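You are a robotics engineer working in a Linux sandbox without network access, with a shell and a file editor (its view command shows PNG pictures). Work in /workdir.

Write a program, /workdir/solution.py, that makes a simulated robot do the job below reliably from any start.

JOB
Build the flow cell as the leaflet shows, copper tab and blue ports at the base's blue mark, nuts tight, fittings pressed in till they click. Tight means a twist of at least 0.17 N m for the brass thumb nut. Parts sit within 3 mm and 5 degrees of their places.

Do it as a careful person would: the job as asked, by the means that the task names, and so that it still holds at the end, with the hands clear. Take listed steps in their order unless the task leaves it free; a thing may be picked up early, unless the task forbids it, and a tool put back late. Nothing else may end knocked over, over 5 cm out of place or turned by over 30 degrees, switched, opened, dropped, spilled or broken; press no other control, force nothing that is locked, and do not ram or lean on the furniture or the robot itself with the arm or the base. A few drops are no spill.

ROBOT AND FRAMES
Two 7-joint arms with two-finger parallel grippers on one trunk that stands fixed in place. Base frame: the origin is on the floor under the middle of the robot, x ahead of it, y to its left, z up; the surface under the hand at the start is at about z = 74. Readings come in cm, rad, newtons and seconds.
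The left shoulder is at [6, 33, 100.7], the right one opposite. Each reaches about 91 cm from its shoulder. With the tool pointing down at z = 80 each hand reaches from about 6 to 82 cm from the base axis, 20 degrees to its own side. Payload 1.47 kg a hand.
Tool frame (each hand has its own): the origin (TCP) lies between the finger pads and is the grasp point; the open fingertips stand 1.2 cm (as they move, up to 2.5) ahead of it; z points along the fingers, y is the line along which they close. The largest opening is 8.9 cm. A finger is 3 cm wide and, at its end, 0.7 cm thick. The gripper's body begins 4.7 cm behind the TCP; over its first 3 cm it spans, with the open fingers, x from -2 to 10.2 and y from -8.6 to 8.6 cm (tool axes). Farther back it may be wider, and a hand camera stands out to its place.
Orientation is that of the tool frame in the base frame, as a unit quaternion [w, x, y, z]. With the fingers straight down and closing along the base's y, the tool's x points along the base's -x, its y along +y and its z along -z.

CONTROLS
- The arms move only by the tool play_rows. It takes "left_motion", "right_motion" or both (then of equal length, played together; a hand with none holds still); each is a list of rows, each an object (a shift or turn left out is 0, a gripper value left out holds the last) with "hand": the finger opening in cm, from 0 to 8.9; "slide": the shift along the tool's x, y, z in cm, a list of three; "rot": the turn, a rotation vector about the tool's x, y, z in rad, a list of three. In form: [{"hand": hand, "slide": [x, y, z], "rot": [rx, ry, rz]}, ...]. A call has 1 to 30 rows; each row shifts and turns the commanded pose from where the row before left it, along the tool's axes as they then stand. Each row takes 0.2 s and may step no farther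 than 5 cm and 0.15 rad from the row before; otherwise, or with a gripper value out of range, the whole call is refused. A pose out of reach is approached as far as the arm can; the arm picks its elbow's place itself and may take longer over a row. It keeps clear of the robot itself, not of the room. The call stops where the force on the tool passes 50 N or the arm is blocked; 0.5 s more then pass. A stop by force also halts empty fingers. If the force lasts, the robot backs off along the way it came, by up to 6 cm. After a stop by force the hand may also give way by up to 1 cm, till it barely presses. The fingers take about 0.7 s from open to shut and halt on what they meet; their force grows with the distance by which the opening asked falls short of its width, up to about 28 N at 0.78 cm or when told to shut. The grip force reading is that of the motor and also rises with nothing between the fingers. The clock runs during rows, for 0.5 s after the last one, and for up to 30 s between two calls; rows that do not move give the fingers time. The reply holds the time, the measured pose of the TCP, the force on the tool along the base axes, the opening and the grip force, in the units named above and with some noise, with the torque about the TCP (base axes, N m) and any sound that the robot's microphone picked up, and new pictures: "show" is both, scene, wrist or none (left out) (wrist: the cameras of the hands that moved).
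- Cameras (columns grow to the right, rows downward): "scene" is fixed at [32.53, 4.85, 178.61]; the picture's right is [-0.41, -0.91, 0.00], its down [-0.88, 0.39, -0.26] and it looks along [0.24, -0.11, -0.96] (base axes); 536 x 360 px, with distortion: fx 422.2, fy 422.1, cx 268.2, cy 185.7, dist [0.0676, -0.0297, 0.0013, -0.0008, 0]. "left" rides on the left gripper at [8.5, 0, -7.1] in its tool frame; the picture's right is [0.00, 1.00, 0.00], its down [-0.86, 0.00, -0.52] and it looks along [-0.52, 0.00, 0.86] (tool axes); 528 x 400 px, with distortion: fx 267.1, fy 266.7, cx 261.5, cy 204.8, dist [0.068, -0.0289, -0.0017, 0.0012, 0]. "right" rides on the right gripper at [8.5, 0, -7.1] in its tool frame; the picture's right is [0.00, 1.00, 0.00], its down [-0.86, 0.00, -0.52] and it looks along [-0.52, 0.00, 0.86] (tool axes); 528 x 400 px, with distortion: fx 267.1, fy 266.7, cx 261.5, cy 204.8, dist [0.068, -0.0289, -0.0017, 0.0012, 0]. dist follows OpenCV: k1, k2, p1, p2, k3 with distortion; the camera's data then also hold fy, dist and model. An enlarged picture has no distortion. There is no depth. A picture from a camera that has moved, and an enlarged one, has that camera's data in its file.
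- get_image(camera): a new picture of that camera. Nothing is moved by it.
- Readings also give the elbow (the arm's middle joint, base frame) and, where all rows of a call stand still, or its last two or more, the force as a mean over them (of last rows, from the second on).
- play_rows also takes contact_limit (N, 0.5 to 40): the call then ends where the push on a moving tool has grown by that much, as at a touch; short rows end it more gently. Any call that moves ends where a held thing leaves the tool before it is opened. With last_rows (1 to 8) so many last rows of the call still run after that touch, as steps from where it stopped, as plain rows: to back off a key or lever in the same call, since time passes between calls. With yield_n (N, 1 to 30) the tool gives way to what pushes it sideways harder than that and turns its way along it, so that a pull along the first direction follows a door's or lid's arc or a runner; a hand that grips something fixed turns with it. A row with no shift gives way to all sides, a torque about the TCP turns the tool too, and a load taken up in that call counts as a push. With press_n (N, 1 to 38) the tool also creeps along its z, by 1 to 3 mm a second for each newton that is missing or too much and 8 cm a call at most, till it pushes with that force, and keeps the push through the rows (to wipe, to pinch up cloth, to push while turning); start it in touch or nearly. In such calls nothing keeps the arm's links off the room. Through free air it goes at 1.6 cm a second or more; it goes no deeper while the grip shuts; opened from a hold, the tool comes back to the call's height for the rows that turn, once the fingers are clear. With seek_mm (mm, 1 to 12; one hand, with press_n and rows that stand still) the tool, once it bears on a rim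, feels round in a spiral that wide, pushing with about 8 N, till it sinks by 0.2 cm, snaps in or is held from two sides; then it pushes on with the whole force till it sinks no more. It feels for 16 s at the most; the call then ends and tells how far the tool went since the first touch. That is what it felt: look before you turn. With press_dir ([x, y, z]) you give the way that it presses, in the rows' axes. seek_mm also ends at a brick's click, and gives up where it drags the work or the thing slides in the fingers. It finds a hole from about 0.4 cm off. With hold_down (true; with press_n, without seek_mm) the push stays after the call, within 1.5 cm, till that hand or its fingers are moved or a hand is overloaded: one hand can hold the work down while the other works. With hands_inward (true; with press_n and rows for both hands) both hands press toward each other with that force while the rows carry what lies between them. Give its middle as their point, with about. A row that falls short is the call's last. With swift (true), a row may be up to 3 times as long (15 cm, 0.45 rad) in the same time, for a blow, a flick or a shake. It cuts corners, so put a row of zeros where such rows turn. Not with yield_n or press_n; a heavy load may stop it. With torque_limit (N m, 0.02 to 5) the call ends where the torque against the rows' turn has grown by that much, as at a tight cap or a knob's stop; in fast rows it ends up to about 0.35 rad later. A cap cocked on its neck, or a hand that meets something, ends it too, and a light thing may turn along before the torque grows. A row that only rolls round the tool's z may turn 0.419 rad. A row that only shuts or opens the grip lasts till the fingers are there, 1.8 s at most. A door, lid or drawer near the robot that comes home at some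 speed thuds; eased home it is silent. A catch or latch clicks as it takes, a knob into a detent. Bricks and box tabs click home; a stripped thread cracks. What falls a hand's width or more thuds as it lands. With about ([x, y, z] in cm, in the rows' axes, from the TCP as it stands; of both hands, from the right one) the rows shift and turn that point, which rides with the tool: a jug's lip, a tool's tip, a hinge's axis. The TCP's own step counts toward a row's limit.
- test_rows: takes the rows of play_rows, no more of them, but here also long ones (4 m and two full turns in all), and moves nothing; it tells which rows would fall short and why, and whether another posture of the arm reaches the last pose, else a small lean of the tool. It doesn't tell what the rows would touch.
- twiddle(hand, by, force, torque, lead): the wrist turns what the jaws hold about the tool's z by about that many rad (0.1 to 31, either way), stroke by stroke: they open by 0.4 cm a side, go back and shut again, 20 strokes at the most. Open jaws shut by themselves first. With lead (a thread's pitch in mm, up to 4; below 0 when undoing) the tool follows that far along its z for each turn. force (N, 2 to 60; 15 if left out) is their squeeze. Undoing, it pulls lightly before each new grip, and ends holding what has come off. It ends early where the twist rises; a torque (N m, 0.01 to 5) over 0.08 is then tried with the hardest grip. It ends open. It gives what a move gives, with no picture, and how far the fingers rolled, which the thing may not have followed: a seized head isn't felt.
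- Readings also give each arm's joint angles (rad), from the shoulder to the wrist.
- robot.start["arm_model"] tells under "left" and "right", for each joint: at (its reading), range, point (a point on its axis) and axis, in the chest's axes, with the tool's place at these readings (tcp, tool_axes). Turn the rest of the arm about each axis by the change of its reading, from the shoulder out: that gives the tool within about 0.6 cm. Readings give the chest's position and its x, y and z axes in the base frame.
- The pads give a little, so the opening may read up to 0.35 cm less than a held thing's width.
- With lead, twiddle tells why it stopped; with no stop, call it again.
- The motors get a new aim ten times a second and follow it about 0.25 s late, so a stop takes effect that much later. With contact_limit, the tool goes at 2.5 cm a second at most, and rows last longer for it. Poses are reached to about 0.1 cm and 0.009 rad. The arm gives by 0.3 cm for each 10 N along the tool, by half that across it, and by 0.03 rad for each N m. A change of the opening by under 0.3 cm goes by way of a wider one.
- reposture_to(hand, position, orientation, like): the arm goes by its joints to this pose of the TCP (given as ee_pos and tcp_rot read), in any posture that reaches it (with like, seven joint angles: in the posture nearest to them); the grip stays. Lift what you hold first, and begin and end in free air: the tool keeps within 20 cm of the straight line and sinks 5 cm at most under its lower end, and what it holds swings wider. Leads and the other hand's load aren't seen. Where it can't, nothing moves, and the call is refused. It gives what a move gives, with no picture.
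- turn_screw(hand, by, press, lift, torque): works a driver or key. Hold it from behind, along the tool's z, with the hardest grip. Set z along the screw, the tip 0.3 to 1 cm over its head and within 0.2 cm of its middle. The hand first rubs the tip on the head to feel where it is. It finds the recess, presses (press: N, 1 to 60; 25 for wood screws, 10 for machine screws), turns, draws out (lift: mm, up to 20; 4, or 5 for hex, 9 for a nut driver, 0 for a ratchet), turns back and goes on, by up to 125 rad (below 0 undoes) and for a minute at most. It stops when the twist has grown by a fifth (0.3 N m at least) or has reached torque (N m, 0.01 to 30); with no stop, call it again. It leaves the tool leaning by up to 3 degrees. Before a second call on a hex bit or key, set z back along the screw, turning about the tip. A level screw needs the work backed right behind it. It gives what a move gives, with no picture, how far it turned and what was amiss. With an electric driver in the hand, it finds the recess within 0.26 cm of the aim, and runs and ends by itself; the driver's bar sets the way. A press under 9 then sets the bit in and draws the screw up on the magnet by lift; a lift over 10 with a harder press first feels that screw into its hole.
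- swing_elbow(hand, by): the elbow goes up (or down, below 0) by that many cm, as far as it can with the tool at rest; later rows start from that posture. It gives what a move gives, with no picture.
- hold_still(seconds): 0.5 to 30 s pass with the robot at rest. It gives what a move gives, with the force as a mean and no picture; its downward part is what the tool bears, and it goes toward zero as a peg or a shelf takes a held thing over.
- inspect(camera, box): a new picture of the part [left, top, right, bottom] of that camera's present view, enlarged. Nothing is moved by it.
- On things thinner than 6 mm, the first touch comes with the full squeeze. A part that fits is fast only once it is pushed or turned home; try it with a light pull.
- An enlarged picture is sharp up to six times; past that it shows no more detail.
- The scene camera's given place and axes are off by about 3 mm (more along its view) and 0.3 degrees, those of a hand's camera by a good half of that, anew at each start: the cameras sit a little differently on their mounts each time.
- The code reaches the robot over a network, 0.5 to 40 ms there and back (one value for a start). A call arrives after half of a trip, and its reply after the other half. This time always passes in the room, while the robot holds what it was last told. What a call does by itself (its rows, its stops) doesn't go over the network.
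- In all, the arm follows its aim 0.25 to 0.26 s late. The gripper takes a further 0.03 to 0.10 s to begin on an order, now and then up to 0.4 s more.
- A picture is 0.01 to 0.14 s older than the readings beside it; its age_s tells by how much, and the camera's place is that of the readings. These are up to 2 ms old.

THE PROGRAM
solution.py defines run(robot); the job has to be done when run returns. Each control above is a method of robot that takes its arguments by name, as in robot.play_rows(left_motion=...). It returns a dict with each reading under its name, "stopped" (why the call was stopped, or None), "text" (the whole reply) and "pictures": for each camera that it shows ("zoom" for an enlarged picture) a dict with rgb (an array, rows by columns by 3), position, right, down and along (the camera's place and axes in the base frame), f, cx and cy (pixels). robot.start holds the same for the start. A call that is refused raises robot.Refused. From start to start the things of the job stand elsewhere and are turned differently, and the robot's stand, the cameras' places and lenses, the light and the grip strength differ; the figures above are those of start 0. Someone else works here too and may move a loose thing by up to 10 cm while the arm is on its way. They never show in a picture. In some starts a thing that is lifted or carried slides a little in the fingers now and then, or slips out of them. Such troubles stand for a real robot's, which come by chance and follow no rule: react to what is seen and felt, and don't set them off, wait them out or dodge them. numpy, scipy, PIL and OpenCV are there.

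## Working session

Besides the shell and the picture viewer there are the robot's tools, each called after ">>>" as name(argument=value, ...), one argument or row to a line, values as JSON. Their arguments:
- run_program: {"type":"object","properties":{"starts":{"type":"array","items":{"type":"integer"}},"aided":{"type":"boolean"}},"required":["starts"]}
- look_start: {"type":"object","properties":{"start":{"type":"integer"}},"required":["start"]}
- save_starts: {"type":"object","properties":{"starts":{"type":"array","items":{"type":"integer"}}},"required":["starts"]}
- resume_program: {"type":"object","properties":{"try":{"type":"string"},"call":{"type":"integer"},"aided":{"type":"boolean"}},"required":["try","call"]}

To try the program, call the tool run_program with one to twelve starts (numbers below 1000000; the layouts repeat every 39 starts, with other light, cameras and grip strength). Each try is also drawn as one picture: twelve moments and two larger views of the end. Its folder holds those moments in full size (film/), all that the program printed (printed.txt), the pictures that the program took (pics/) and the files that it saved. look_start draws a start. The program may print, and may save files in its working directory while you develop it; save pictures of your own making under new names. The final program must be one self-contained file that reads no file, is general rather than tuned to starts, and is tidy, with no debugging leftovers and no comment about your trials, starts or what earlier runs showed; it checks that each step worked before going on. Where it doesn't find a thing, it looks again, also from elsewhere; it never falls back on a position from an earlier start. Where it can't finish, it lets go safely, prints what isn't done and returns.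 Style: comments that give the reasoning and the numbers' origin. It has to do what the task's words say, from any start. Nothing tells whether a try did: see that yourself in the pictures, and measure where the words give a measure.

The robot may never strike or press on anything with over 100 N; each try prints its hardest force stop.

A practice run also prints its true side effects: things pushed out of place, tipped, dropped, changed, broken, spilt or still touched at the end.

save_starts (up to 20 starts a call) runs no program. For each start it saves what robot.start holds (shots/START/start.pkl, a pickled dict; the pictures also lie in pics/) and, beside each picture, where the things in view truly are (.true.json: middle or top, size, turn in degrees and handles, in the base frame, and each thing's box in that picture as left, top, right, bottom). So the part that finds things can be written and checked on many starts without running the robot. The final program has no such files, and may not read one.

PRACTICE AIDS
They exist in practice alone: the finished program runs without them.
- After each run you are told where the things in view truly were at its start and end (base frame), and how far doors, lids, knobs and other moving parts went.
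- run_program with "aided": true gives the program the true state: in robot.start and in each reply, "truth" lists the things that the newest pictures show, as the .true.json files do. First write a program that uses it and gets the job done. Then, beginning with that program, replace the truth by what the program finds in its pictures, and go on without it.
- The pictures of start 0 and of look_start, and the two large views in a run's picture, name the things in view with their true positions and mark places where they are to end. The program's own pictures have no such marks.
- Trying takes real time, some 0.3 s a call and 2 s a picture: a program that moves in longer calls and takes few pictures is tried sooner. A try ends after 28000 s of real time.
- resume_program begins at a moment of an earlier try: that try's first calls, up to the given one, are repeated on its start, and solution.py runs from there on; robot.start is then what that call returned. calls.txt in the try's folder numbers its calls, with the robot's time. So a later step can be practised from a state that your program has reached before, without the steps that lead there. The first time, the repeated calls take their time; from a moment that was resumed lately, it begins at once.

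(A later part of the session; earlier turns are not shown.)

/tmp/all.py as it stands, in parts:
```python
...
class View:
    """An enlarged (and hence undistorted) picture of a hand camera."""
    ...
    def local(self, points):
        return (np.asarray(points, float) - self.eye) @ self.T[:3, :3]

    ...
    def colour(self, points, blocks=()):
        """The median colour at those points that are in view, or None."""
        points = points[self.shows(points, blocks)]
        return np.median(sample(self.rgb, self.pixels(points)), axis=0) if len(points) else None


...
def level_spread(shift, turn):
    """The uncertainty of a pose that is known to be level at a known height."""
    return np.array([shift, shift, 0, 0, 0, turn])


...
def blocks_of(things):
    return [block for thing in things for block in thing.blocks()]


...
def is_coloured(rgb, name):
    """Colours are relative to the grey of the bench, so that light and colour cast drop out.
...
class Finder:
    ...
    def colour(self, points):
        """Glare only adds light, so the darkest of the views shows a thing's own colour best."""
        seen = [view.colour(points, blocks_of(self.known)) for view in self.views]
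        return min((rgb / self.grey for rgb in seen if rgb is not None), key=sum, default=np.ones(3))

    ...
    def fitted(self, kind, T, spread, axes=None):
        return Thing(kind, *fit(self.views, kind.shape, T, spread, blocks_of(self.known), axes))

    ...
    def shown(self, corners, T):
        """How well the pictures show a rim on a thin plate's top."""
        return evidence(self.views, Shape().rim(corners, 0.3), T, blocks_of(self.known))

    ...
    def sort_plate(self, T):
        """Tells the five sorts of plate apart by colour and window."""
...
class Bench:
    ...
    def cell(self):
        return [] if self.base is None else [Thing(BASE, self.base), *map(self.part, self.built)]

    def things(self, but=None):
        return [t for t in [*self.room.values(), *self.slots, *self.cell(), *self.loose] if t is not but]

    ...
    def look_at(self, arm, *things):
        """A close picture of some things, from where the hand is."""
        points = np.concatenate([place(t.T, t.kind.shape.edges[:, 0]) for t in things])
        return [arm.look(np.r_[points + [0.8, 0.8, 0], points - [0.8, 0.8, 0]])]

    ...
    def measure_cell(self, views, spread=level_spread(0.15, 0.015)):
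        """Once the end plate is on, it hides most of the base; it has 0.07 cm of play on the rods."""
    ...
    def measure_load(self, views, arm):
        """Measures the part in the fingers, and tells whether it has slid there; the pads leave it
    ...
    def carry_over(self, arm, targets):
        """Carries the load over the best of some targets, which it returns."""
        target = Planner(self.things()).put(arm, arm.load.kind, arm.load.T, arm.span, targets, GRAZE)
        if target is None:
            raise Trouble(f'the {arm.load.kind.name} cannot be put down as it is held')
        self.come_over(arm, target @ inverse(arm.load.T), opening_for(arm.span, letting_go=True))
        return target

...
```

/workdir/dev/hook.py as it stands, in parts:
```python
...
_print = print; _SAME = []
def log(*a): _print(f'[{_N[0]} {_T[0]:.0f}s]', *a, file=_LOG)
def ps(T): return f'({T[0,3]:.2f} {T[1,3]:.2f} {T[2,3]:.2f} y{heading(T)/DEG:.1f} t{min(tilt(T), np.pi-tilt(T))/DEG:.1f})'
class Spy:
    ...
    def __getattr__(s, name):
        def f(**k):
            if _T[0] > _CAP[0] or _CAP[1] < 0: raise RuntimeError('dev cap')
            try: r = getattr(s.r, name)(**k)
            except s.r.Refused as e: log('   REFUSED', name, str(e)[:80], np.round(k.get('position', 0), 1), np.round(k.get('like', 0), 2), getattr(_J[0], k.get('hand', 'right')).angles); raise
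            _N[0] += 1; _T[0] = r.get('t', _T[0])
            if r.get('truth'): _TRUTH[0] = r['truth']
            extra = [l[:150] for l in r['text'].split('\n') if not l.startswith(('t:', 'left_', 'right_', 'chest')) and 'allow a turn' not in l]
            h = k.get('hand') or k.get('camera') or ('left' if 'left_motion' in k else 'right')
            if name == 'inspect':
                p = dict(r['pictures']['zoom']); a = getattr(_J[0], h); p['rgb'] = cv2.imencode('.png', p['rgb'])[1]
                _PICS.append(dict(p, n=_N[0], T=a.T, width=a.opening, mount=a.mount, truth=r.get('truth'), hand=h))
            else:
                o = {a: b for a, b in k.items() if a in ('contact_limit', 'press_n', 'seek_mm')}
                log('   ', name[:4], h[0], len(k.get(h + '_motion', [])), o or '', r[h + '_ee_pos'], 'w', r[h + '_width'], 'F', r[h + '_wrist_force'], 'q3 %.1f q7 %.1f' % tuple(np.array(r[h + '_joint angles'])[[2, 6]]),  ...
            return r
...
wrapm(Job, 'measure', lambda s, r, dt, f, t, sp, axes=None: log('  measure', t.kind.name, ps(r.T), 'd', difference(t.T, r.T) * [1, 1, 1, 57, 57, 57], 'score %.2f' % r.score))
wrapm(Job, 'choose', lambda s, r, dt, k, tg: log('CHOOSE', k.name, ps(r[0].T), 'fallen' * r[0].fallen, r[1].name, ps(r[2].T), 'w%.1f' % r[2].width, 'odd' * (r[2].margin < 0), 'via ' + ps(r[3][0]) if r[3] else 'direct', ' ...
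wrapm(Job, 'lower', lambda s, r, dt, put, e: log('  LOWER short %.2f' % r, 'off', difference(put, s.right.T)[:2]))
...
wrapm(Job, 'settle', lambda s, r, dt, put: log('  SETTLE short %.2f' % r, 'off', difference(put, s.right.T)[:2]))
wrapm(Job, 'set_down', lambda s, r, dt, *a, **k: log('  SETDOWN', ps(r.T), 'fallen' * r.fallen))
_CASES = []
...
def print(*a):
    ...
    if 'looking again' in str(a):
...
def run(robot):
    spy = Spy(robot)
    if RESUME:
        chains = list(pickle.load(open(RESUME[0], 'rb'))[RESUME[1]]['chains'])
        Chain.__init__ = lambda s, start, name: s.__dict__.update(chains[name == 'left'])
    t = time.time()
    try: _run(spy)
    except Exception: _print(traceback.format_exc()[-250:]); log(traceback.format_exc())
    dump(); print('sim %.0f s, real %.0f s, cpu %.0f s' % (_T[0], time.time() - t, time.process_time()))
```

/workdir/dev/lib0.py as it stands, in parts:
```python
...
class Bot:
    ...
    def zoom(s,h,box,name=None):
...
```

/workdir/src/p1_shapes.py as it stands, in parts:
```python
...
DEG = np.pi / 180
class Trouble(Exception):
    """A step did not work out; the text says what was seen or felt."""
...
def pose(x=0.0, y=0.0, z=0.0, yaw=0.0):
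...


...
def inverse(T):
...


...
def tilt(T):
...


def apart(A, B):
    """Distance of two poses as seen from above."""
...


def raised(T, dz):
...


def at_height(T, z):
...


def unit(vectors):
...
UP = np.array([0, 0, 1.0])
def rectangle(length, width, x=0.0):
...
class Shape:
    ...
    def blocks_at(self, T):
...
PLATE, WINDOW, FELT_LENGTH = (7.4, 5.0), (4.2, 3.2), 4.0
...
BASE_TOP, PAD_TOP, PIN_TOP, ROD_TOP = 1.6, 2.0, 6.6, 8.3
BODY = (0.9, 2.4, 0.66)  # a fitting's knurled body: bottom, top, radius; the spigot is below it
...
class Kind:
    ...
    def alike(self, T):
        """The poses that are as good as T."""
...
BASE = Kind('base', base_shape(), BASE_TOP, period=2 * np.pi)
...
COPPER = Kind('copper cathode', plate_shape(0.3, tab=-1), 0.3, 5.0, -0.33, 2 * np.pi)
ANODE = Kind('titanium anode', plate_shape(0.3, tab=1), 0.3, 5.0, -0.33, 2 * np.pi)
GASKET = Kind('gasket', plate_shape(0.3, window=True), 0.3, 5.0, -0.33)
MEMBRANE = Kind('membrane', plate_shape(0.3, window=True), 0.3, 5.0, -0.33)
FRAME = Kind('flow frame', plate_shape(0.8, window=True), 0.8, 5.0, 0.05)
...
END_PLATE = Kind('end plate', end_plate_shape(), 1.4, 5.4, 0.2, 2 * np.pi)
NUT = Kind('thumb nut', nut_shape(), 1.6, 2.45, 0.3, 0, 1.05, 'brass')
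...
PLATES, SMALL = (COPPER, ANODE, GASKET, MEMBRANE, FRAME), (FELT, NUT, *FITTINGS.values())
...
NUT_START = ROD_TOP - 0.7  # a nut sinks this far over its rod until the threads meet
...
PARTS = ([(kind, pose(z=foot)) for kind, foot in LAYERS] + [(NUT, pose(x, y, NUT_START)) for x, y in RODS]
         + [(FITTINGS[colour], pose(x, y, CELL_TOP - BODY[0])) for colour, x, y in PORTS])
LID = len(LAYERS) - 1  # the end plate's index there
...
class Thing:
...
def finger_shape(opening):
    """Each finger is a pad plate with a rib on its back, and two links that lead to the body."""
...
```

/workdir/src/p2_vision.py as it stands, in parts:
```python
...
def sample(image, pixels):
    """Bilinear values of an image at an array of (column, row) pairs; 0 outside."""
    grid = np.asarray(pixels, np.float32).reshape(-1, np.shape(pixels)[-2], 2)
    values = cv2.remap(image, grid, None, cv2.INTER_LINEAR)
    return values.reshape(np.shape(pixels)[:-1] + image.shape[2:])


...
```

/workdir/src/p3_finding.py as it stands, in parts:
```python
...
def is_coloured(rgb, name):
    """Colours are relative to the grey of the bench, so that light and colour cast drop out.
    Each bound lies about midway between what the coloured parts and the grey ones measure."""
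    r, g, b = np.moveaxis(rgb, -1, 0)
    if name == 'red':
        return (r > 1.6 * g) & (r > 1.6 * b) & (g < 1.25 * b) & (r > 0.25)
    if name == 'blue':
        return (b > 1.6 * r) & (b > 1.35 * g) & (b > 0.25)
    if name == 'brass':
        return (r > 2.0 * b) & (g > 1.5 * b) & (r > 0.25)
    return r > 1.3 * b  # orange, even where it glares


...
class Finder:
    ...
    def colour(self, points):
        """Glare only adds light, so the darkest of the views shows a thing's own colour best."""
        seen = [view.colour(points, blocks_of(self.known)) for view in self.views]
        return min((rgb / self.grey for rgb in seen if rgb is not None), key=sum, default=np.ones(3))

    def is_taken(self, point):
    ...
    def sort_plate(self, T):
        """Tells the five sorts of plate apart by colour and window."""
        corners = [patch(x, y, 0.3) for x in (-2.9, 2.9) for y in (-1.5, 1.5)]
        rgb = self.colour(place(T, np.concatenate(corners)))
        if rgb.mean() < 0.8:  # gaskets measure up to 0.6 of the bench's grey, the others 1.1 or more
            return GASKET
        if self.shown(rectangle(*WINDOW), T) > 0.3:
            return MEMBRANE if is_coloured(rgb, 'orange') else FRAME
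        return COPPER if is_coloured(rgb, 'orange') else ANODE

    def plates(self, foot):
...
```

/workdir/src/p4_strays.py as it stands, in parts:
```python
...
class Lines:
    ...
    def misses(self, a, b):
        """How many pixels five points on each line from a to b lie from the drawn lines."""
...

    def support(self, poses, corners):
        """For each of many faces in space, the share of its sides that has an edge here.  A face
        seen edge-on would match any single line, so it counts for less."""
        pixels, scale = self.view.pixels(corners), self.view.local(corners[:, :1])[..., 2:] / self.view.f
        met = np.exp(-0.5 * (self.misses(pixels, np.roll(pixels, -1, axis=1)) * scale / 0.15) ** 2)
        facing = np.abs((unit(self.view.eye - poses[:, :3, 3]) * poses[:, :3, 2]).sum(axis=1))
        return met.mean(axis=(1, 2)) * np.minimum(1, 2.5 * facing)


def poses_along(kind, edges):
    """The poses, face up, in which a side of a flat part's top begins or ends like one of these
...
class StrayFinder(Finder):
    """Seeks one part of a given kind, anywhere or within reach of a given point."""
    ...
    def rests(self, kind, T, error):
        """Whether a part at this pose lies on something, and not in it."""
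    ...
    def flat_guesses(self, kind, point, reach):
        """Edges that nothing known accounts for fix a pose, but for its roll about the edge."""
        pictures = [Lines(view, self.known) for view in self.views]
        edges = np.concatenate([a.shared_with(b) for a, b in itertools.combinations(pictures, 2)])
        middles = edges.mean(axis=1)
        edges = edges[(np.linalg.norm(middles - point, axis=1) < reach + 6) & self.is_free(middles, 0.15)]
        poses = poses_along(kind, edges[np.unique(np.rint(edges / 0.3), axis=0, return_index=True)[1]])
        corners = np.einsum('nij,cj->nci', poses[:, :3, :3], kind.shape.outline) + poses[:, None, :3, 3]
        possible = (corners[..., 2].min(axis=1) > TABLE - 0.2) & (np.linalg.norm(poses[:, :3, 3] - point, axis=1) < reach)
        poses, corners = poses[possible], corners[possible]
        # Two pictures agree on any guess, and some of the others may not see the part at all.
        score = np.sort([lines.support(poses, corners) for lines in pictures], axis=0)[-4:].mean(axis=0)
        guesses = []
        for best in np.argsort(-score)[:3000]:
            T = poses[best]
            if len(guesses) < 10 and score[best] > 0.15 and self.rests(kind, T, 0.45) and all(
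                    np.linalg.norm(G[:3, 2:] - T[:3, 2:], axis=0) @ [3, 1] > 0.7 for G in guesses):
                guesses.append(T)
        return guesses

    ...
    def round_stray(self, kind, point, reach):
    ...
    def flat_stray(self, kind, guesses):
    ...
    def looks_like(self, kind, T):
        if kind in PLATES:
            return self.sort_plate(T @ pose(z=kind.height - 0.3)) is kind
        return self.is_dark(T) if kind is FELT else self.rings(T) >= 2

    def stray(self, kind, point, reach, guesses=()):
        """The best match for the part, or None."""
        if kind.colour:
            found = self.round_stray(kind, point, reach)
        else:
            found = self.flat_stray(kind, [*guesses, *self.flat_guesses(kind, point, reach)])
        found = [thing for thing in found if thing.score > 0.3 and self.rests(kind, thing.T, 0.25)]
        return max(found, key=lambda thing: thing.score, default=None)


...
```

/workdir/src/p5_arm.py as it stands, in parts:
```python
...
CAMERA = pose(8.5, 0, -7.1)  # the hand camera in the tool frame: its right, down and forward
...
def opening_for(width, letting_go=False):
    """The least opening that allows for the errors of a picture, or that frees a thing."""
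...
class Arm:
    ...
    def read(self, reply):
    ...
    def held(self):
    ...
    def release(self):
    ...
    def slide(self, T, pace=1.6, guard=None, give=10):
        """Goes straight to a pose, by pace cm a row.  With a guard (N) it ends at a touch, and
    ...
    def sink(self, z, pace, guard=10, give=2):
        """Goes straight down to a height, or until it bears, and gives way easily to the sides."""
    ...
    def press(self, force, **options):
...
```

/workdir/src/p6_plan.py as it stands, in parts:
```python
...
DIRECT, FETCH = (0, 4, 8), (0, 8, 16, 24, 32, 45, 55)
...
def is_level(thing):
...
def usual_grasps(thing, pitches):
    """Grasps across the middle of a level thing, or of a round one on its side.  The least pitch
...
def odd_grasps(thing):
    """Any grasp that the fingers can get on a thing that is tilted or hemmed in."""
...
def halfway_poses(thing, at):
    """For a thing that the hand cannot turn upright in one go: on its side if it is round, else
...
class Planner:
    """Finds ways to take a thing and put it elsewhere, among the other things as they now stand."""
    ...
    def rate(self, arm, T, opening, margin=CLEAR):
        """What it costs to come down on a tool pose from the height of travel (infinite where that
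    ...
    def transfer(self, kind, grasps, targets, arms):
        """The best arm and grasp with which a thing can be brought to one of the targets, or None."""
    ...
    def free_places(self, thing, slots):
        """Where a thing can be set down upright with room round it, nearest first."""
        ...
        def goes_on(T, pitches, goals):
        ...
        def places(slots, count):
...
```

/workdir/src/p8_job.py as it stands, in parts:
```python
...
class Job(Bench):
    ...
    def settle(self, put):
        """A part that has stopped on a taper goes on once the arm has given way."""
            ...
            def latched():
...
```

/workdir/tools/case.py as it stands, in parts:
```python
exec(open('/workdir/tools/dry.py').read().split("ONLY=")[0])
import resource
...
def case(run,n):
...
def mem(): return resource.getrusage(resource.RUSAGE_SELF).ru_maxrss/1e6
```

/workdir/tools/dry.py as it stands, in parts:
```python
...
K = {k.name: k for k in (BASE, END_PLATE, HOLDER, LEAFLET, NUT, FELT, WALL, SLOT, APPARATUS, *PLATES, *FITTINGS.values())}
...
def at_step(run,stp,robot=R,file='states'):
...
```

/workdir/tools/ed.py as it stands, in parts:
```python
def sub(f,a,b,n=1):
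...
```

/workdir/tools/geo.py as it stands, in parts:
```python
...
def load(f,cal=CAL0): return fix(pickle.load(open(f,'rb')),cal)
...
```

```bash
cd /workdir; cat tools/ed.py; python3 - <<'E'
import sys; sys.path.insert(0,'/workdir/tools')
from ed import sub
sub(2,'''    grid = np.asarray(pixels, np.float32).reshape(-1, np.shape(pixels)[-2], 2)
    values = cv2.remap(image, grid, None, cv2.INTER_LINEAR)
    return values.reshape(np.shape(pixels)[:-1] + image.shape[2:])
''','''    count = np.size(pixels) // 2
    grid = np.zeros((count // 256 + 1, 256, 2), np.float32)  # remap takes no longer side than 32767
    grid.reshape(-1, 2)[:count] = np.reshape(pixels, (-1, 2))
    values = cv2.remap(image, grid, None, cv2.INTER_LINEAR).reshape(-1, *image.shape[2:])
    return values[:count].reshape(np.shape(pixels)[:-1] + image.shape[2:])
''')
sub(4,'''    def support(self, poses, corners):
        """For each of many faces in space, the share of its sides that has an edge here.  A face
        seen edge-on would match any single line, so it counts for less."""
        pixels, scale = self.view.pixels(corners), self.view.local(corners[:, :1])[..., 2:] / self.view.f
        met = np.exp(-0.5 * (self.misses(pixels, np.roll(pixels, -1, axis=1)) * scale / 0.15) ** 2)
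        facing = np.abs((unit(self.view.eye - poses[:, :3, 3]) * poses[:, :3, 2]).sum(axis=1))
        return met.mean(axis=(1, 2)) * np.minimum(1, 2.5 * facing)
''','''    def met(self, a, b):
        """For each line in space from a to b, the share of it that has an edge here."""
        scale = self.view.local(a)[..., 2:] / self.view.f
        return np.exp(-0.5 * (self.misses(self.view.pixels(a), self.view.pixels(b)) * scale / 0.15) ** 2).mean(axis=-1)

    def support(self, poses, corners):
        """The same for the outlines of faces.  One that is seen edge-on would match any single
        line, so it counts for less."""
        facing = np.abs((unit(self.view.eye - poses[:, :3, 3]) * poses[:, :3, 2]).sum(axis=1))
        return self.met(corners, np.roll(corners, -1, axis=1)).mean(axis=1) * np.minimum(1, 2.5 * facing)
''')
sub(4,'''        poses = poses_along(kind, edges[np.unique(np.rint(edges / 0.3), axis=0, return_index=True)[1]])
''','''        # Two pictures agree on any guess, and some of the others may not see the part at all.
        met = np.sort([lines.met(*edges.swapaxes(0, 1)) for lines in pictures], axis=0)[-5:].mean(axis=0)
        edges = edges[np.argsort(-met * np.linalg.norm(edges[:, 1] - edges[:, 0], axis=1) ** 0.25)]
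        poses = poses_along(kind, edges[np.sort(np.unique(np.rint(edges / 0.5), axis=0, return_index=True)[1])[:120]])
''')
sub(4,'''        # Two pictures agree on any guess, and some of the others may not see the part at all.
        score = np.sort''','''        score = np.sort''')
sub(3,'''        if rgb.mean() < 0.8:  # gaskets measure up to 0.6 of the bench's grey, the others 1.1 or more
            return GASKET
        if self.shown(rectangle(*WINDOW), T) > 0.3:
            return MEMBRANE if is_coloured(rgb, 'orange') else FRAME
        return COPPER if is_coloured(rgb, 'orange') else ANODE
''','''        window = self.shown(rectangle(*WINDOW), T) > 0.3
        if is_coloured(rgb, 'orange'):
            return MEMBRANE if window else COPPER
        # Level gaskets measure up to 0.6 of the bench's grey, the others 1.1 or more.
        return GASKET if rgb.mean() < 0.8 else FRAME if window else ANODE
''')
sub(3,'''    return r > 1.3 * b  # orange, even where it glares''','''    return (r > 1.3 * b) & (r > 0.5)  # orange, even where it glares''')
sub(4,'''        if kind in PLATES:
            return self.sort_plate(T @ pose(z=kind.height - 0.3)) is kind
''','''        if kind in PLATES:  # in the shade, or tipped away from the light, any plate may look dark
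            return self.sort_plate(T @ pose(z=kind.height - 0.3)) in (kind, GASKET if kind in (ANODE, FRAME) else kind)
''')
sub(4,'''            found = self.round_stray(kind, point, reach)
        else:
            found = self.flat_stray(kind, [*guesses, *self.flat_guesses(kind, point, reach)])
        found = [thing for thing in found if thing.score > 0.3 and self.rests(kind, thing.T, 0.25)]
''','''            found = self.round_stray(kind, point, reach)
        else:
            found = self.flat_stray(kind, [*guesses, *self.flat_guesses(kind, point, reach)])
        found = [thing for thing in found if thing.score > 0.42 and self.rests(kind, thing.T, 0.25)]
''')
E
cat > /tmp/a.py <<'E'
exec(open('/workdir/tools/case.py').read())
for run,n in eval(sys.argv[1]):
    f,kind,c=case(run,n); t0=time.time()
    G=f.flat_guesses(kind,c['point'],70); t1=time.time()-t0
    F=f.flat_stray(kind,[*c['guesses'],*G])
    print(run,n,kind.name,'%.0fs %.0fs %.1fGB'%(t1,time.time()-t0,mem()),len(G),[ps(t.T)+'%.2f'%t.score+'R'*f.rests(kind,t.T,0.25) for t in sorted(F,key=lambda t:-t.score)[:10:2]],flush=True)
E
python3 /tmp/a.py "[('025_start7',72),('025_start2',72),('025_start10',324),('025_start9',126)]" & python3 /tmp/a.py "[('025_start4',434),('025_start4',108),('025_start12',322),('025_start3',430)]"; wait
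```

```text
def sub(f,a,b,n=1):
    f='/workdir/src/'+[x for x in __import__('os').listdir('/workdir/src') if x.startswith('p%d'%f)][0]
    s=open(f).read(); assert s.count(a)>=1,(f,a); assert n==0 or s.count(a)==1,('many',a); open(f,'w').write(s.replace(a,b))
025_start7 72 copper cathode 6s 26s 0.6GB 10 ['(54.64 -13.25 78.51 y-144.3 t90.0)0.74R', '(54.64 -13.26 78.51 y-144.3 t90.0)0.74R', '(54.46 -12.99 78.53 y-144.3 t89.9)0.73R', '(54.45 -12.97 78.52 y-144.4 t89.2)0.65R', '(53.17 -11.30 75.75 y-143.4 t1.2)0.44R']
025_start2 72 copper cathode 6s 19s 0.6GB 10 ['(65.62 -9.49 76.03 y18.2 t0.3)0.69R', '(65.62 -9.49 76.03 y18.2 t0.3)0.69R', '(65.62 -9.48 76.03 y18.2 t0.4)0.69R', '(65.62 -9.53 76.23 y18.2 t7.7)0.49R', '(65.93 -9.39 76.63 y18.2 t14.7)0.32R']
025_start10 324 gasket 6s 19s 1.4GB 10 ['(64.24 -9.09 80.38 y155.3 t30.6)0.53R', '(64.24 -9.09 80.38 y-24.7 t30.6)0.53R', '(64.24 -9.09 80.38 y-24.8 t30.3)0.53R', '(64.26 -9.05 80.30 y155.1 t27.5)0.45R', '(63.66 -8.64 78.78 y162.0 t0.4)0.34R']
025_start9 126 flow frame 5s 20s 1.4GB 10 ['(55.14 3.15 75.02 y21.8 t19.3)0.68R', '(55.14 3.15 75.02 y21.8 t19.2)0.68R', '(55.14 3.14 74.64 y-158.0 t10.1)0.37R', '(55.22 2.94 75.35 y-158.1 t7.7)0.27R', '(55.21 2.95 75.34 y22.8 t7.4)0.27R']Traceback (most recent call last):
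  File "/tmp/a.py", line 6, in <module>
    print(run,n,kind.name,'%.0fs %.0fs %.1fGB'%(t1,time.time()-t0,mem()),len(G),[ps(t.T)+'%.2f'%t.score+'R'*f.rests(kind,t.T,0.25) for t in sorted(F,key=lambda t:-t.score)[:10:2]],flush=True)
                                                                                                        ~~~^~~~~~~~~~~~~~~~~~~~~~~
TypeError: can't multiply sequence by non-int of type 'numpy.bool'
```

```bash
cd /workdir; python3 - <<'E'
import sys; sys.path.insert(0,'/workdir/tools')
from ed import sub
sub(3,'''        """Glare only adds light, so the darkest of the views shows a thing's own colour best."""
        seen = [view.colour(points, blocks_of(self.known)) for view in self.views]
        return min((rgb / self.grey for rgb in seen if rgb is not None), key=sum, default=np.ones(3))
''','''        """Glare only adds light, so the darkest views show a thing's own colour best; among many,
        the very darkest may have the hand's shadow."""
        seen = [view.colour(points, blocks_of(self.known)) for view in self.views]
        seen = sorted((rgb / self.grey for rgb in seen if rgb is not None), key=sum)
        return seen[len(seen) // 5] if seen else np.ones(3)
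''')
sub(4,'''        if kind in PLATES:  # in the shade, or tipped away from the light, any plate may look dark
            return self.sort_plate(T @ pose(z=kind.height - 0.3)) in (kind, GASKET if kind in (ANODE, FRAME) else kind)
''','''        if kind in PLATES:
            sort = self.sort_plate(T @ pose(z=kind.height - 0.3))
            shaded = sort is GASKET and kind in (ANODE, FRAME) and tilt(T) > 15 * DEG  # tipped from the light
            return sort is kind or shaded
''')
s=open('/workdir/dev/hook.py').read().replace("'fallen' * r[0].fallen","'fallen' * bool(r[0].fallen)").replace("'fallen' * r.fallen","'fallen' * bool(r.fallen)").replace("'odd' * (r[2].margin < 0)","'odd' * bool(r[2].margin < 0)").replace("raise RuntimeError('dev cap')","raise KeyboardInterrupt('dev cap')").replace("    except Exception: _print(traceback","    except BaseException: _print(traceback")
open('/workdir/dev/hook.py','w').write(s)
E
sed -i "s/'R'\*f.rests(kind,t.T,0.25)/'R'*bool(f.rests(kind,t.T,0.25))/" /tmp/a.py
python3 /tmp/a.py "[('025_start4',434),('025_start4',108),('025_start12',322),('025_start3',430)]" &
cat > /tmp/b.py <<'E'
exec(open('/workdir/tools/case.py').read())
job=at_step('025_start12',554,file='choices'); kind=K[job.S['kind']]
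print([(t.kind.name,ps(t.T)) for t in job.loose], [(t.kind.name,ps(t.T)) for t in job.room.values()], ps(job.base))
thing=[t for t in job.loose if t.kind is NUT][0]; P=Planner(job.things(but=thing)); arms=[job.right,job.left]
G=list(odd_grasps(thing)); print(len(G)); ok=[g for g in G if P.rate(job.right,g.T,opening_for(g.width),g.margin)[0]<np.inf]; print(len(ok), sorted({round((np.pi-tilt(g.T))/DEG) for g in ok}))
print([T[:2,3] for T in itertools.islice(P.free_places(thing,[]),10)])
for at in itertools.islice(P.free_places(thing,[]),8):
    H=halfway_poses(thing,at)
    print(at[:2,3], P.transfer(NUT,usual_grasps(Thing(NUT,at),[0]),job.S['targets'],arms[:1]) is not None, len([T for T in H[:8] if P.transfer(NUT, usual_grasps(Thing(NUT, T), FETCH[-1:]), NUT.alike(at), arms[:1])]))
E
python3 /tmp/b.py; wait
```

```text
025_start4 434 titanium anode 5s 23s 1.0GB 10 ['(58.23 4.96 77.18 y90.0 t49.2)0.26R', '(57.87 4.92 74.32 y-90.0 t20.6)0.23', '(62.61 4.81 75.62 y90.0 t9.7)0.20R', '(62.60 4.48 75.15 y-89.9 t0.9)0.18R', '(57.80 5.03 76.87 y-89.8 t28.1)0.16R']
025_start4 108 felt pad 6s 23s 1.0GB 10 ['(58.63 -20.98 74.09 y-166.1 t1.3)0.82R', '(58.63 -20.98 74.09 y13.9 t1.2)0.82R', '(58.63 -20.98 74.09 y-166.1 t1.3)0.82R', '(58.63 -20.98 74.09 y13.7 t1.2)0.82R', '(58.64 -20.98 74.09 y-166.0 t1.5)0.81R']
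[('red fitting', '(81.59 -35.98 74.00 y0.0 t0.0)'), ('red fitting', '(88.27 -44.77 74.00 y0.0 t0.0)'), ('blue fitting', '(77.47 -20.88 74.00 y0.0 t0.0)'), ('blue fitting', '(77.93 -49.63 74.64 y-80.0 t90.0)'), ('thumb nut', '(64.19 -35.22 75.64 y180.0 t0.5)')] [('wall', '(36.60 -59.00 74.20 y2.5 t0.0)'), ('leaflet', '(80.98 -10.50 74.27 y2.5 t1.2)'), ('apparatus', '(78.82 22.28 74.00 y0.5 t0.0)'), ('fitting holder', '(76.20 -40.08 74.00 y90.0 t0.0)')] (61.98 -20.95 74.00 y-92.6 t0.0)
770
534 [0, 1, 12, 24, 35, 45, 55]
[array([ 64., -36.]), array([ 64., -32.]), array([ 60., -36.]), array([ 64., -40.]), array([ 60., -32.]), array([ 60., -40.]), array([ 56., -36.]), array([ 56., -32.]), array([ 56., -40.]), array([ 52., -36.])]
[ 64. -36.] True 2
[ 64. -32.] True 1
[ 60. -36.] True 2
[ 64. -40.] True 1
[ 60. -32.] True 2
[ 60. -40.] True 2
[ 56. -36.] True 3
[ 56. -32.] True 2
025_start12 322 end plate 7s 33s 1.0GB 10 ['(44.81 -23.76 74.07 y-72.1 t0.0)0.83R', '(44.81 -23.76 74.07 y-72.1 t0.0)0.83R', '(44.81 -23.76 74.07 y-72.1 t0.0)0.83R', '(45.03 -23.71 74.63 y-72.2 t11.3)0.36R', '(45.11 -23.70 75.04 y-72.5 t19.0)0.30']
025_start3 430 gasket 4s 15s 1.2GB 10 ['(69.79 7.74 75.51 y171.6 t0.7)0.60R', '(69.79 7.74 75.51 y171.7 t0.6)0.60R', '(69.79 7.73 75.54 y171.7 t2.2)0.57R', '(69.68 7.70 74.90 y170.7 t11.3)0.31R', '(71.25 2.54 74.45 y-95.3 t3.1)0.27R']
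```

```bash
cd /workdir; for r in 025_start3 024_start1 024_start5; do grep -B3 -A3 "heard: pop" runs/$r/log.txt | cut -c1-170; echo; done; sed -n '/press the fittings/,$p' runs/025_start3/log.txt | grep -E "press_n|heard|'contact_limit': 4" | cut -c1-190
```

```text
[810 2204s]     play r 10 {'contact_limit': 10} [52.61, -11.81, 84.58] w 1.28 F [0.0, 0.0, 0.0] q3 -0.0 q7 0.3
[811 2205s]     play r 4 {'contact_limit': 10} [52.58, -11.8, 84.33] w 1.28 F [-3.5, -2.1, 6.6] q3 -0.0 q7 0.3 heard: snap
[811 2205s]   LOWER short 0.03 off [-0.02 -0.  ]
[812 2206s]     play r 1  [52.58, -11.81, 84.33] w 1.68 F [-0.2, 0.3, 0.3] q3 -0.0 q7 0.3 heard: pop
[813 2208s]     play r 6  [52.58, -11.8, 87.37] w 1.68 F [-0.5, 0.7, 0.7] q3 -0.0 q7 0.3
[814 2209s]     play r 2  [52.57, -11.79, 89.97] w 1.68 F [1.0, -0.5, 0.2] q3 -0.0 q7 0.3
[815 2209s]   measure end plate (51.69 -13.48 79.63 y9.4 t0.0) d [-0.01 -0.01  0.    0.    0.    0.13] score 0.64

[715 1912s]     play r 11 {'contact_limit': 10} [58.43, -12.48, 84.27] w 1.28 F [-1.4, -1.4, 0.5] q3 0.0 q7 0.7
[716 1913s]     play r 3 {'contact_limit': 10} [58.35, -12.49, 84.08] w 1.28 F [-5.1, -1.9, 6.2] q3 0.0 q7 0.7 heard: snap
[716 1913s]   LOWER short -0.02 off [-0.07  0.03]
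[717 1915s]     play r 1  [58.35, -12.49, 84.08] w 1.8 F [0.4, 0.6, -0.8] q3 0.0 q7 0.7 heard: pop
[718 1917s]     play r 6  [58.33, -12.5, 86.55] w 1.8 F [-0.9, 0.0, 0.0] q3 0.0 q7 0.7
[719 1918s]     play r 3  [58.35, -12.49, 90.09] w 1.8 F [0.3, 0.6, 0.1] q3 0.0 q7 0.7
[720 1918s]   measure base (58.29 -14.51 74.00 y-47.1 t0.0) d [-0.06 -0.03  0.    0.    0.   -0.14] score 0.66

[680 1756s]     play r 10 {'contact_limit': 10} [52.54, -12.1, 84.28] w 1.26 F [-0.7, -0.4, 0.3] q3 0.0 q7 0.6
[681 1757s]     play r 3 {'contact_limit': 10} [52.55, -12.14, 84.11] w 1.26 F [-3.3, -2.2, 6.9] q3 0.0 q7 0.6 heard: snap
[681 1757s]   LOWER short 0.03 off [-0.04  0.03]
[682 1759s]     play r 1  [52.55, -12.14, 84.11] w 1.75 F [-0.1, 1.2, -0.2] q3 0.0 q7 0.6 heard: pop
[683 1760s]     play r 6  [52.54, -12.14, 86.62] w 1.75 F [0.0, 0.5, -0.2] q3 0.0 q7 0.6
[684 1762s]     play r 3  [52.58, -12.15, 90.04] w 1.75 F [-0.6, -0.6, 0.9] q3 0.0 q7 0.6
[685 1762s]   measure base (51.42 -10.28 74.00 y167.6 t0.0) d [ 0.   -0.02  0.    0.    0.    0.05] score 0.75

[919 2422s]     play r 13 {'contact_limit': 4} [53.44, -14.63, 86.13] w 0.0 F [-0.2, -0.3, -0.1] q3 0.0 q7 0.2 heard: snap stopped in row 12 (right hand): the force on the tool changed by as
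[920 2424s]     play r 6 {'press_n': 16} [53.49, -14.6, 86.1] w 0.0 F [-7.2, -2.6, 16.5] q3 0.0 q7 0.2
[928 2434s]     play r 13 {'contact_limit': 4} [52.89, -11.77, 86.16] w 0.0 F [-0.5, 0.1, 0.3] q3 0.0 q7 0.3 stopped in row 11 (right hand): the force on the tool changed by as much as was a
[929 2436s]     play r 6 {'press_n': 16} [52.94, -11.74, 86.12] w 0.0 F [-6.3, -2.4, 16.1] q3 0.0 q7 0.3
[937 2446s]     play r 13 {'contact_limit': 4} [50.52, -15.13, 86.13] w 0.0 F [1.2, -0.5, -0.3] q3 0.0 q7 0.2 stopped in row 12 (right hand): the force on the tool changed by as much as was 
[938 2448s]     play r 6 {'press_n': 16} [50.6, -15.12, 86.1] w 0.0 F [-7.6, -2.5, 17.6] q3 0.0 q7 0.2
[946 2458s]     play r 14 {'contact_limit': 4} [50.0, -12.18, 86.17] w 0.0 F [-0.2, -0.8, 0.9] q3 0.1 q7 0.3 stopped in row 13 (right hand): the force on the tool changed by as much as was a
[947 2459s]     play r 6 {'press_n': 16} [50.08, -12.15, 86.13] w 0.0 F [-7.5, -3.3, 16.1] q3 0.1 q7 0.3
```

```bash
cd /workdir; python3 - <<'E'
import re,glob,collections,numpy as np
S=collections.defaultdict(list)
for f in sorted(glob.glob('/workdir/runs/025_*/log.txt')):
    L=[l for l in open(f) if ' measure ' in l]
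    for a,b in zip(L,L[1:]):
        ma,mb=[re.match(r'\[(\d+).*measure (.*) \(\S+ \S+ (\S+) .*score (\S+)',x) for x in (a,b)]
        if ma[1]==mb[1] and ma[2]==mb[2] and float(ma[3])>82: S[ma[2]].append((float(ma[4]),float(mb[4])))
for k,v in S.items(): v=sorted(v); print(k,len(v),v[:5])
E
cat > /tmp/c.py <<'E'
exec(open('/workdir/tools/case.py').read())
for run in ('025_start5','025_start11'):
    job=at_step(run,11); job.loose=[t for t in job.loose if t.kind is not END_PLATE]
    V=[]
    for j in sorted(glob.glob(f'/workdir/runs/{run}/pics/*zoom.json'))[-14:][::-1]:
        p=json.load(open(j)); p['rgb']=cv2.imread(j[:-4]+'png')[...,::-1]; v=View(p,job.right.mount,[]); v.hand_blocks=finger_shape(8.9).blocks_at(v.given@inverse(CAMERA)); V.append(v)
    t0=time.time(); f=StrayFinder(V,job.grey,job.things()); t=f.stray(END_PLATE,job.base[:3,3]+10*UP,70,[job.base@PARTS[LID][1]]); print(ps(t.T),t.score,ps(job.base@PARTS[LID][1]),time.time()-t0,mem())
f,kind,c=case('025_start4',434); job=at_step('025_start4',10); due=job.base@PARTS[9][1]
t=f.stray(kind,due[:3,3],70,[due]); print(t and (ps(t.T),t.score),ps(due))
# ghosts at the due place
for run,n,i in (('025_start4',386,9),('025_start3',511,9),('025_start3',430,8),('025_start4',265,7),('025_start3',68,0),('025_start4',108,2),('025_start12',322,10),('025_start9',126,3)):
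    f,kind,c=case(run,n); due=[t for t in f.known if t.kind is BASE][0].T@PARTS[i][1]; assert kind is PARTS[i][0]
    g=f.fitted(kind,due,[0.06,0.06,0.06,0.02,0.02,0.01])
    print(kind.name,[(ps(t.T),round(t.score,2)) for t in f.flat_stray(kind,[due])],'raw %.2f'%g.score,g.T[2,3]-due[2,3])
E
python3 /tmp/c.py
```

```text
copper cathode 12 [(0.55, 0.82), (0.57, 0.82), (0.82, 0.83), (0.83, 0.82), (0.83, 0.83)]
gasket 51 [(0.58, 0.53), (0.58, 0.8), (0.58, 0.84), (0.69, 0.7), (0.7, 0.7)]
felt pad 16 [(0.54, 0.55), (0.56, 0.59), (0.57, 0.66), (0.59, 0.63), (0.62, 0.81)]
flow frame 27 [(0.76, 0.76), (0.77, 0.77), (0.79, 0.79), (0.82, 0.81), (0.82, 0.82)]
membrane 10 [(0.7, 0.81), (0.82, 0.83), (0.84, 0.84), (0.86, 0.86), (0.87, 0.89)]
titanium anode 16 [(0.7, 0.7), (0.71, 0.73), (0.73, 0.73), (0.73, 0.75), (0.75, 0.77)]
end plate 8 [(0.87, 0.87), (0.87, 0.87), (0.88, 0.88), (0.9, 0.9), (0.9, 0.9)]
thumb nut 36 [(0.34, 0.53), (0.35, 0.84), (0.43, 0.82), (0.45, 0.82), (0.68, 0.69)]
red fitting 14 [(0.45, 0.67), (0.55, 0.65), (0.58, 0.58), (0.59, 0.61), (0.6, 0.63)]
blue fitting 26 [(0.33, 0.35), (0.34, 0.38), (0.35, 0.38), (0.36, 0.36), (0.36, 0.38)]
(51.59 -10.25 79.68 y166.3 t0.2) 0.7739674871227644 (51.60 -10.28 79.63 y166.7 t0.0) 30.62566304206848 0.365984
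(66.02 -9.80 79.69 y157.7 t0.0) 0.7703901567343359 (66.03 -9.80 79.63 y157.2 t0.0) 30.758311986923218 0.365984
('(55.91 -8.08 79.37 y-89.4 t0.3)', np.float64(0.7129276632168994)) (55.92 -8.01 79.35 y-89.3 t0.0)
titanium anode [] raw 0.58 -0.257611772146106
titanium anode [] raw 0.65 -0.2570542121203232
gasket [] raw 0.79 -0.2793673770710541
flow frame [] raw 0.29 -0.08103386342484953
copper cathode [] raw 0.64 -0.2207803927974652
felt pad [] raw 0.26 -0.032097814027324034
end plate [] raw 0.15 -0.009859880982290292
flow frame [] raw 0.40 -0.011486469662486343
```

```bash
cd /workdir; python3 - <<'E'
import sys; sys.path.insert(0,'/workdir/tools')
from ed import sub
sub(7,'''        if best.score < 0.35:
            raise Trouble(f'the {held''','''        if best.score < 0.45:  # well-seated parts score 0.55 or more, keeled ones under 0.4
            raise Trouble(f'the {held''')
sub(7,'''        target = self.carry_over(arm, targets)
        try:
            slid = self.measure_load(self.look_at(arm, arm.held()), arm)
        except Trouble:  # however it hangs, the descent ends where it touches
            slid = True
        target = self.carry_over(arm, targets) if slid else target
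        put = target @ inverse(arm.load.T)
''','''        target, hold = self.carry_over(arm, targets), arm.load.T
        try:
            slid = self.measure_load(self.look_at(arm, arm.held()), arm)
            target, hold = self.carry_over(arm, targets) if slid else target, arm.load.T
        except Trouble:  # however it hangs, the descent ends where it touches
            if not arm.load:
                raise
            slid = True
        put = target @ inverse(hold)
''')
sub(8,'''        arm.release()
        self.measure_cell(self.look_at(arm, self.cell()[0]))

''','''        arm.release()
        self.measure_cell(self.look_at(arm, self.cell()[0]), level_spread(0.4, 0.08))  # pins slip along the pads

''')
sub(8,'''    def lower(self, put, entry):
        """Lowers the load until it bears, slowly from where it may first touch (entry: how far
        over its seat that is).  Returns how far short of the seat it came to rest."""
        arm, start = self.right, raised(put, entry + 0.3)
        arm.slide(at_height(put, arm.T[2, 3]), pace=0.3)
        if not arm.slide(start, pace=0.5, guard=5):
            for _ in range(2):
                if apart(arm.T, start) > 0.07:
                    arm.slide(start)
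            # The tapers of pins and holes take up what is left of the error, if the arm gives way.
            if not arm.sink(put[2, 3] + max(entry - 0.7, -0.35), 0.1) and entry > 0.35:
                arm.sink(put[2, 3] - 0.35, 0.2)
        return arm.T[2, 3] - put[2, 3]
''','''    def poise(self, T):
        """Goes exactly to a pose just over the first touch, and tells whether the way was free."""
        arm = self.right
        arm.slide(at_height(T, max(arm.T[2, 3], T[2, 3])), pace=0.3)
        if arm.T[2, 3] > T[2, 3] + 0.2 and arm.slide(T, pace=0.5, guard=5):
            return False
        for _ in range(2):
            if apart(arm.T, T) > 0.06:
                arm.slide(T)
        return True

    def lower(self, put, entry):
        """Lowers a flat part until it bears, slowly from where it may first touch (entry: how far
        over its seat that is).  The tapers of pins and rods take up what is left of the error, if
        the arm gives way.  Returns how far short of the seat it came to rest."""
        arm = self.right
        if self.poise(raised(put, entry + 0.3)) and not arm.sink(put[2, 3] + entry - 0.7, 0.1):
            arm.sink(put[2, 3] - 0.35, 0.2)
        return arm.T[2, 3] - put[2, 3]

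    def feel_in(self, put, entry):
        """A nut or fitting keels over in the fingers if it is pushed on a rim with some 7 N.  So
        the mouth is felt for with 3 N, spot by spot, before it is pushed on; tells whether it was found."""
        arm = self.right
        for dx, dy in SPOTS:
            T = raised(put, entry) @ pose(dx, dy)
            if not self.poise(raised(T, 0.25)):
                break
            if not arm.sink(T[2, 3] - 0.4, 0.07, guard=3) or arm.T[2, 3] < T[2, 3] - 0.35:
                arm.sink(put[2, 3] - 0.35, 0.15)
                return True
        return False
''')
sub(8,'''            if self.lower(put, ROD_TOP - NUT_START) > 0.1 and self.settle(put) > 0.25 and attempt:
                self.right.press(6, seek_mm=2)
                self.settle(put)
            return abs(self.right.T[2, 3] - put[2, 3]) < 0.25
''','''            if self.feel_in(put, ROD_TOP - NUT_START) and self.right.T[2, 3] > put[2, 3] + 0.12:
                self.settle(put)
            return abs(self.right.T[2, 3] - put[2, 3]) < 0.25
''')
sub(8,'''            if self.lower(put, BODY[0]) > 0.1 and not latched():
                self.settle(put)
            for force in (6, 10, 16):
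                if not latched():
                    on_rim = arm.T[2, 3] - put[2, 3] > 0.6 and force > 6
                    arm.press(force, **({'seek_mm': 2} if on_rim else {}))
            return latched()
''','''            for force in (6, 10, 16) if self.feel_in(put, BODY[0]) else ():
                if not latched():
                    arm.press(force)
            return latched()
''')
sub(8,'''# How far a nut turns from''','''# Offsets in the tool's axes at which a hole is tried; one takes a part within about 0.07 cm.
SPOTS = [(0, 0), (-0.1, 0), (0.1, 0), (-0.05, 0.09), (-0.05, -0.09), (0.05, 0.09), (0.05, -0.09), (-0.2, 0), (0.2, 0)]
# How far a nut turns from''')
sub(8,"FELT: 0.6,","FELT: 0.7,")
sub(6,'''        def places(slots, count):
            free = (T for T in self.free_places(thing, slots) if apart(T, thing.T) > 2 or not is_level(thing))
            return itertools.islice((T for T in free if goes_on(T, [0], targets)), count)

        for grasps in (usual_grasps(thing, FETCH), odd_grasps(thing)):
            grasps = list(grasps)
            for stops in itertools.chain(map(upright, places(slots, 4)), map(upright, places([], 8)),
                                         map(halfway, places([], 0 if is_level(thing) else 6))) if grasps else []:
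                way = self.transfer(kind, grasps, stops, arms)
                if way:
                    return *way, stops
        return None
''','''        def places(slots, near, count):
            free = (T for T in self.free_places(kind, slots, near) if apart(T, thing.T) > 2 or not is_level(thing))
            return itertools.islice((T for T in free if goes_on(T, [0], targets)), count)

        def stages():
            for poses, slots_, near, count in ((upright, slots, thing.T, 4), (upright, [], HANDY, 3), (upright, [], thing.T, 4),
                                               (halfway, [], HANDY, 4), (halfway, [], thing.T, 4)):
                if poses is upright or not is_level(thing):
                    yield from map(poses, places(slots_, near, count))

        for grasps in (usual_grasps(thing, FETCH), odd_grasps(thing)):
            grasps = list(grasps)
            for stops in stages() if self.transfer(kind, grasps, None, arms) else []:
                way = self.transfer(kind, grasps, stops, arms)
                if way:
                    return *way, stops
        return None
''')
E
grep -n "free_places" src/*.py; sed -n '/def transfer/,/^    def detour/p' src/p6_plan.py
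```

```text
src/p6_plan.py:189:    def free_places(self, thing, slots):
src/p6_plan.py:218:            free = (T for T in self.free_places(kind, slots, near) if apart(T, thing.T) > 2 or not is_level(thing))
src/p7_bench.py:348:                    targets = [T for at in itertools.islice(planner.free_places(held, slots), 5) for T in poses(held, at)]
    def transfer(self, kind, grasps, targets, arms):
        """The best arm and grasp with which a thing can be brought to one of the targets, or None."""
        best, least = None, np.inf
        for grasp, arm in itertools.product(sorted(grasps, key=lambda grasp: grasp.cost), arms):
            cost = grasp.cost + 3 * arms.index(arm)
            if cost < least and any(-target[2, :3] @ grasp.hold[2, :3] > FLATTEST for target in targets):
                cost += self.rate(arm, grasp.T, opening_for(grasp.width), grasp.margin)[0]
                if (cost < least and hand_gap(grasp.T, grasp.width, self.blocks) > GRAZE
                        and self.put(arm, kind, grasp.hold, grasp.width, targets) is not None):
                    best, least = (arm, grasp), cost
        return best

    def free_places(self, thing, slots):
        """Where a thing can be set down upright with room round it, nearest first."""
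        kind = thing.kind
        outline = box_points(kind.shape.blocks, 0.8)
        size = np.linalg.norm(outline[:, :2], axis=1).max()
        rails = [raised(slot.T, RAIL_TOP) for slot in slots if kind in PLATES]
        for T in sorted(rails, key=lambda T: apart(T, thing.T)):
            if distances(place(raised(T, 0.25), outline), self.blocks).min() > 0.2:
                yield T
        bench = [pose(x, y, TABLE) for x in range(36, 68, 4) for y in range(-40, 21, 4)]
        for T in sorted(bench, key=lambda T: apart(T, thing.T)):
            if distances(place(T, [(0, 0, 0.5), (0, 0, 3)]), self.blocks, 12.0).min() > size + 3:
                yield T

    def detour(self, thing, targets, slots, arms):
```

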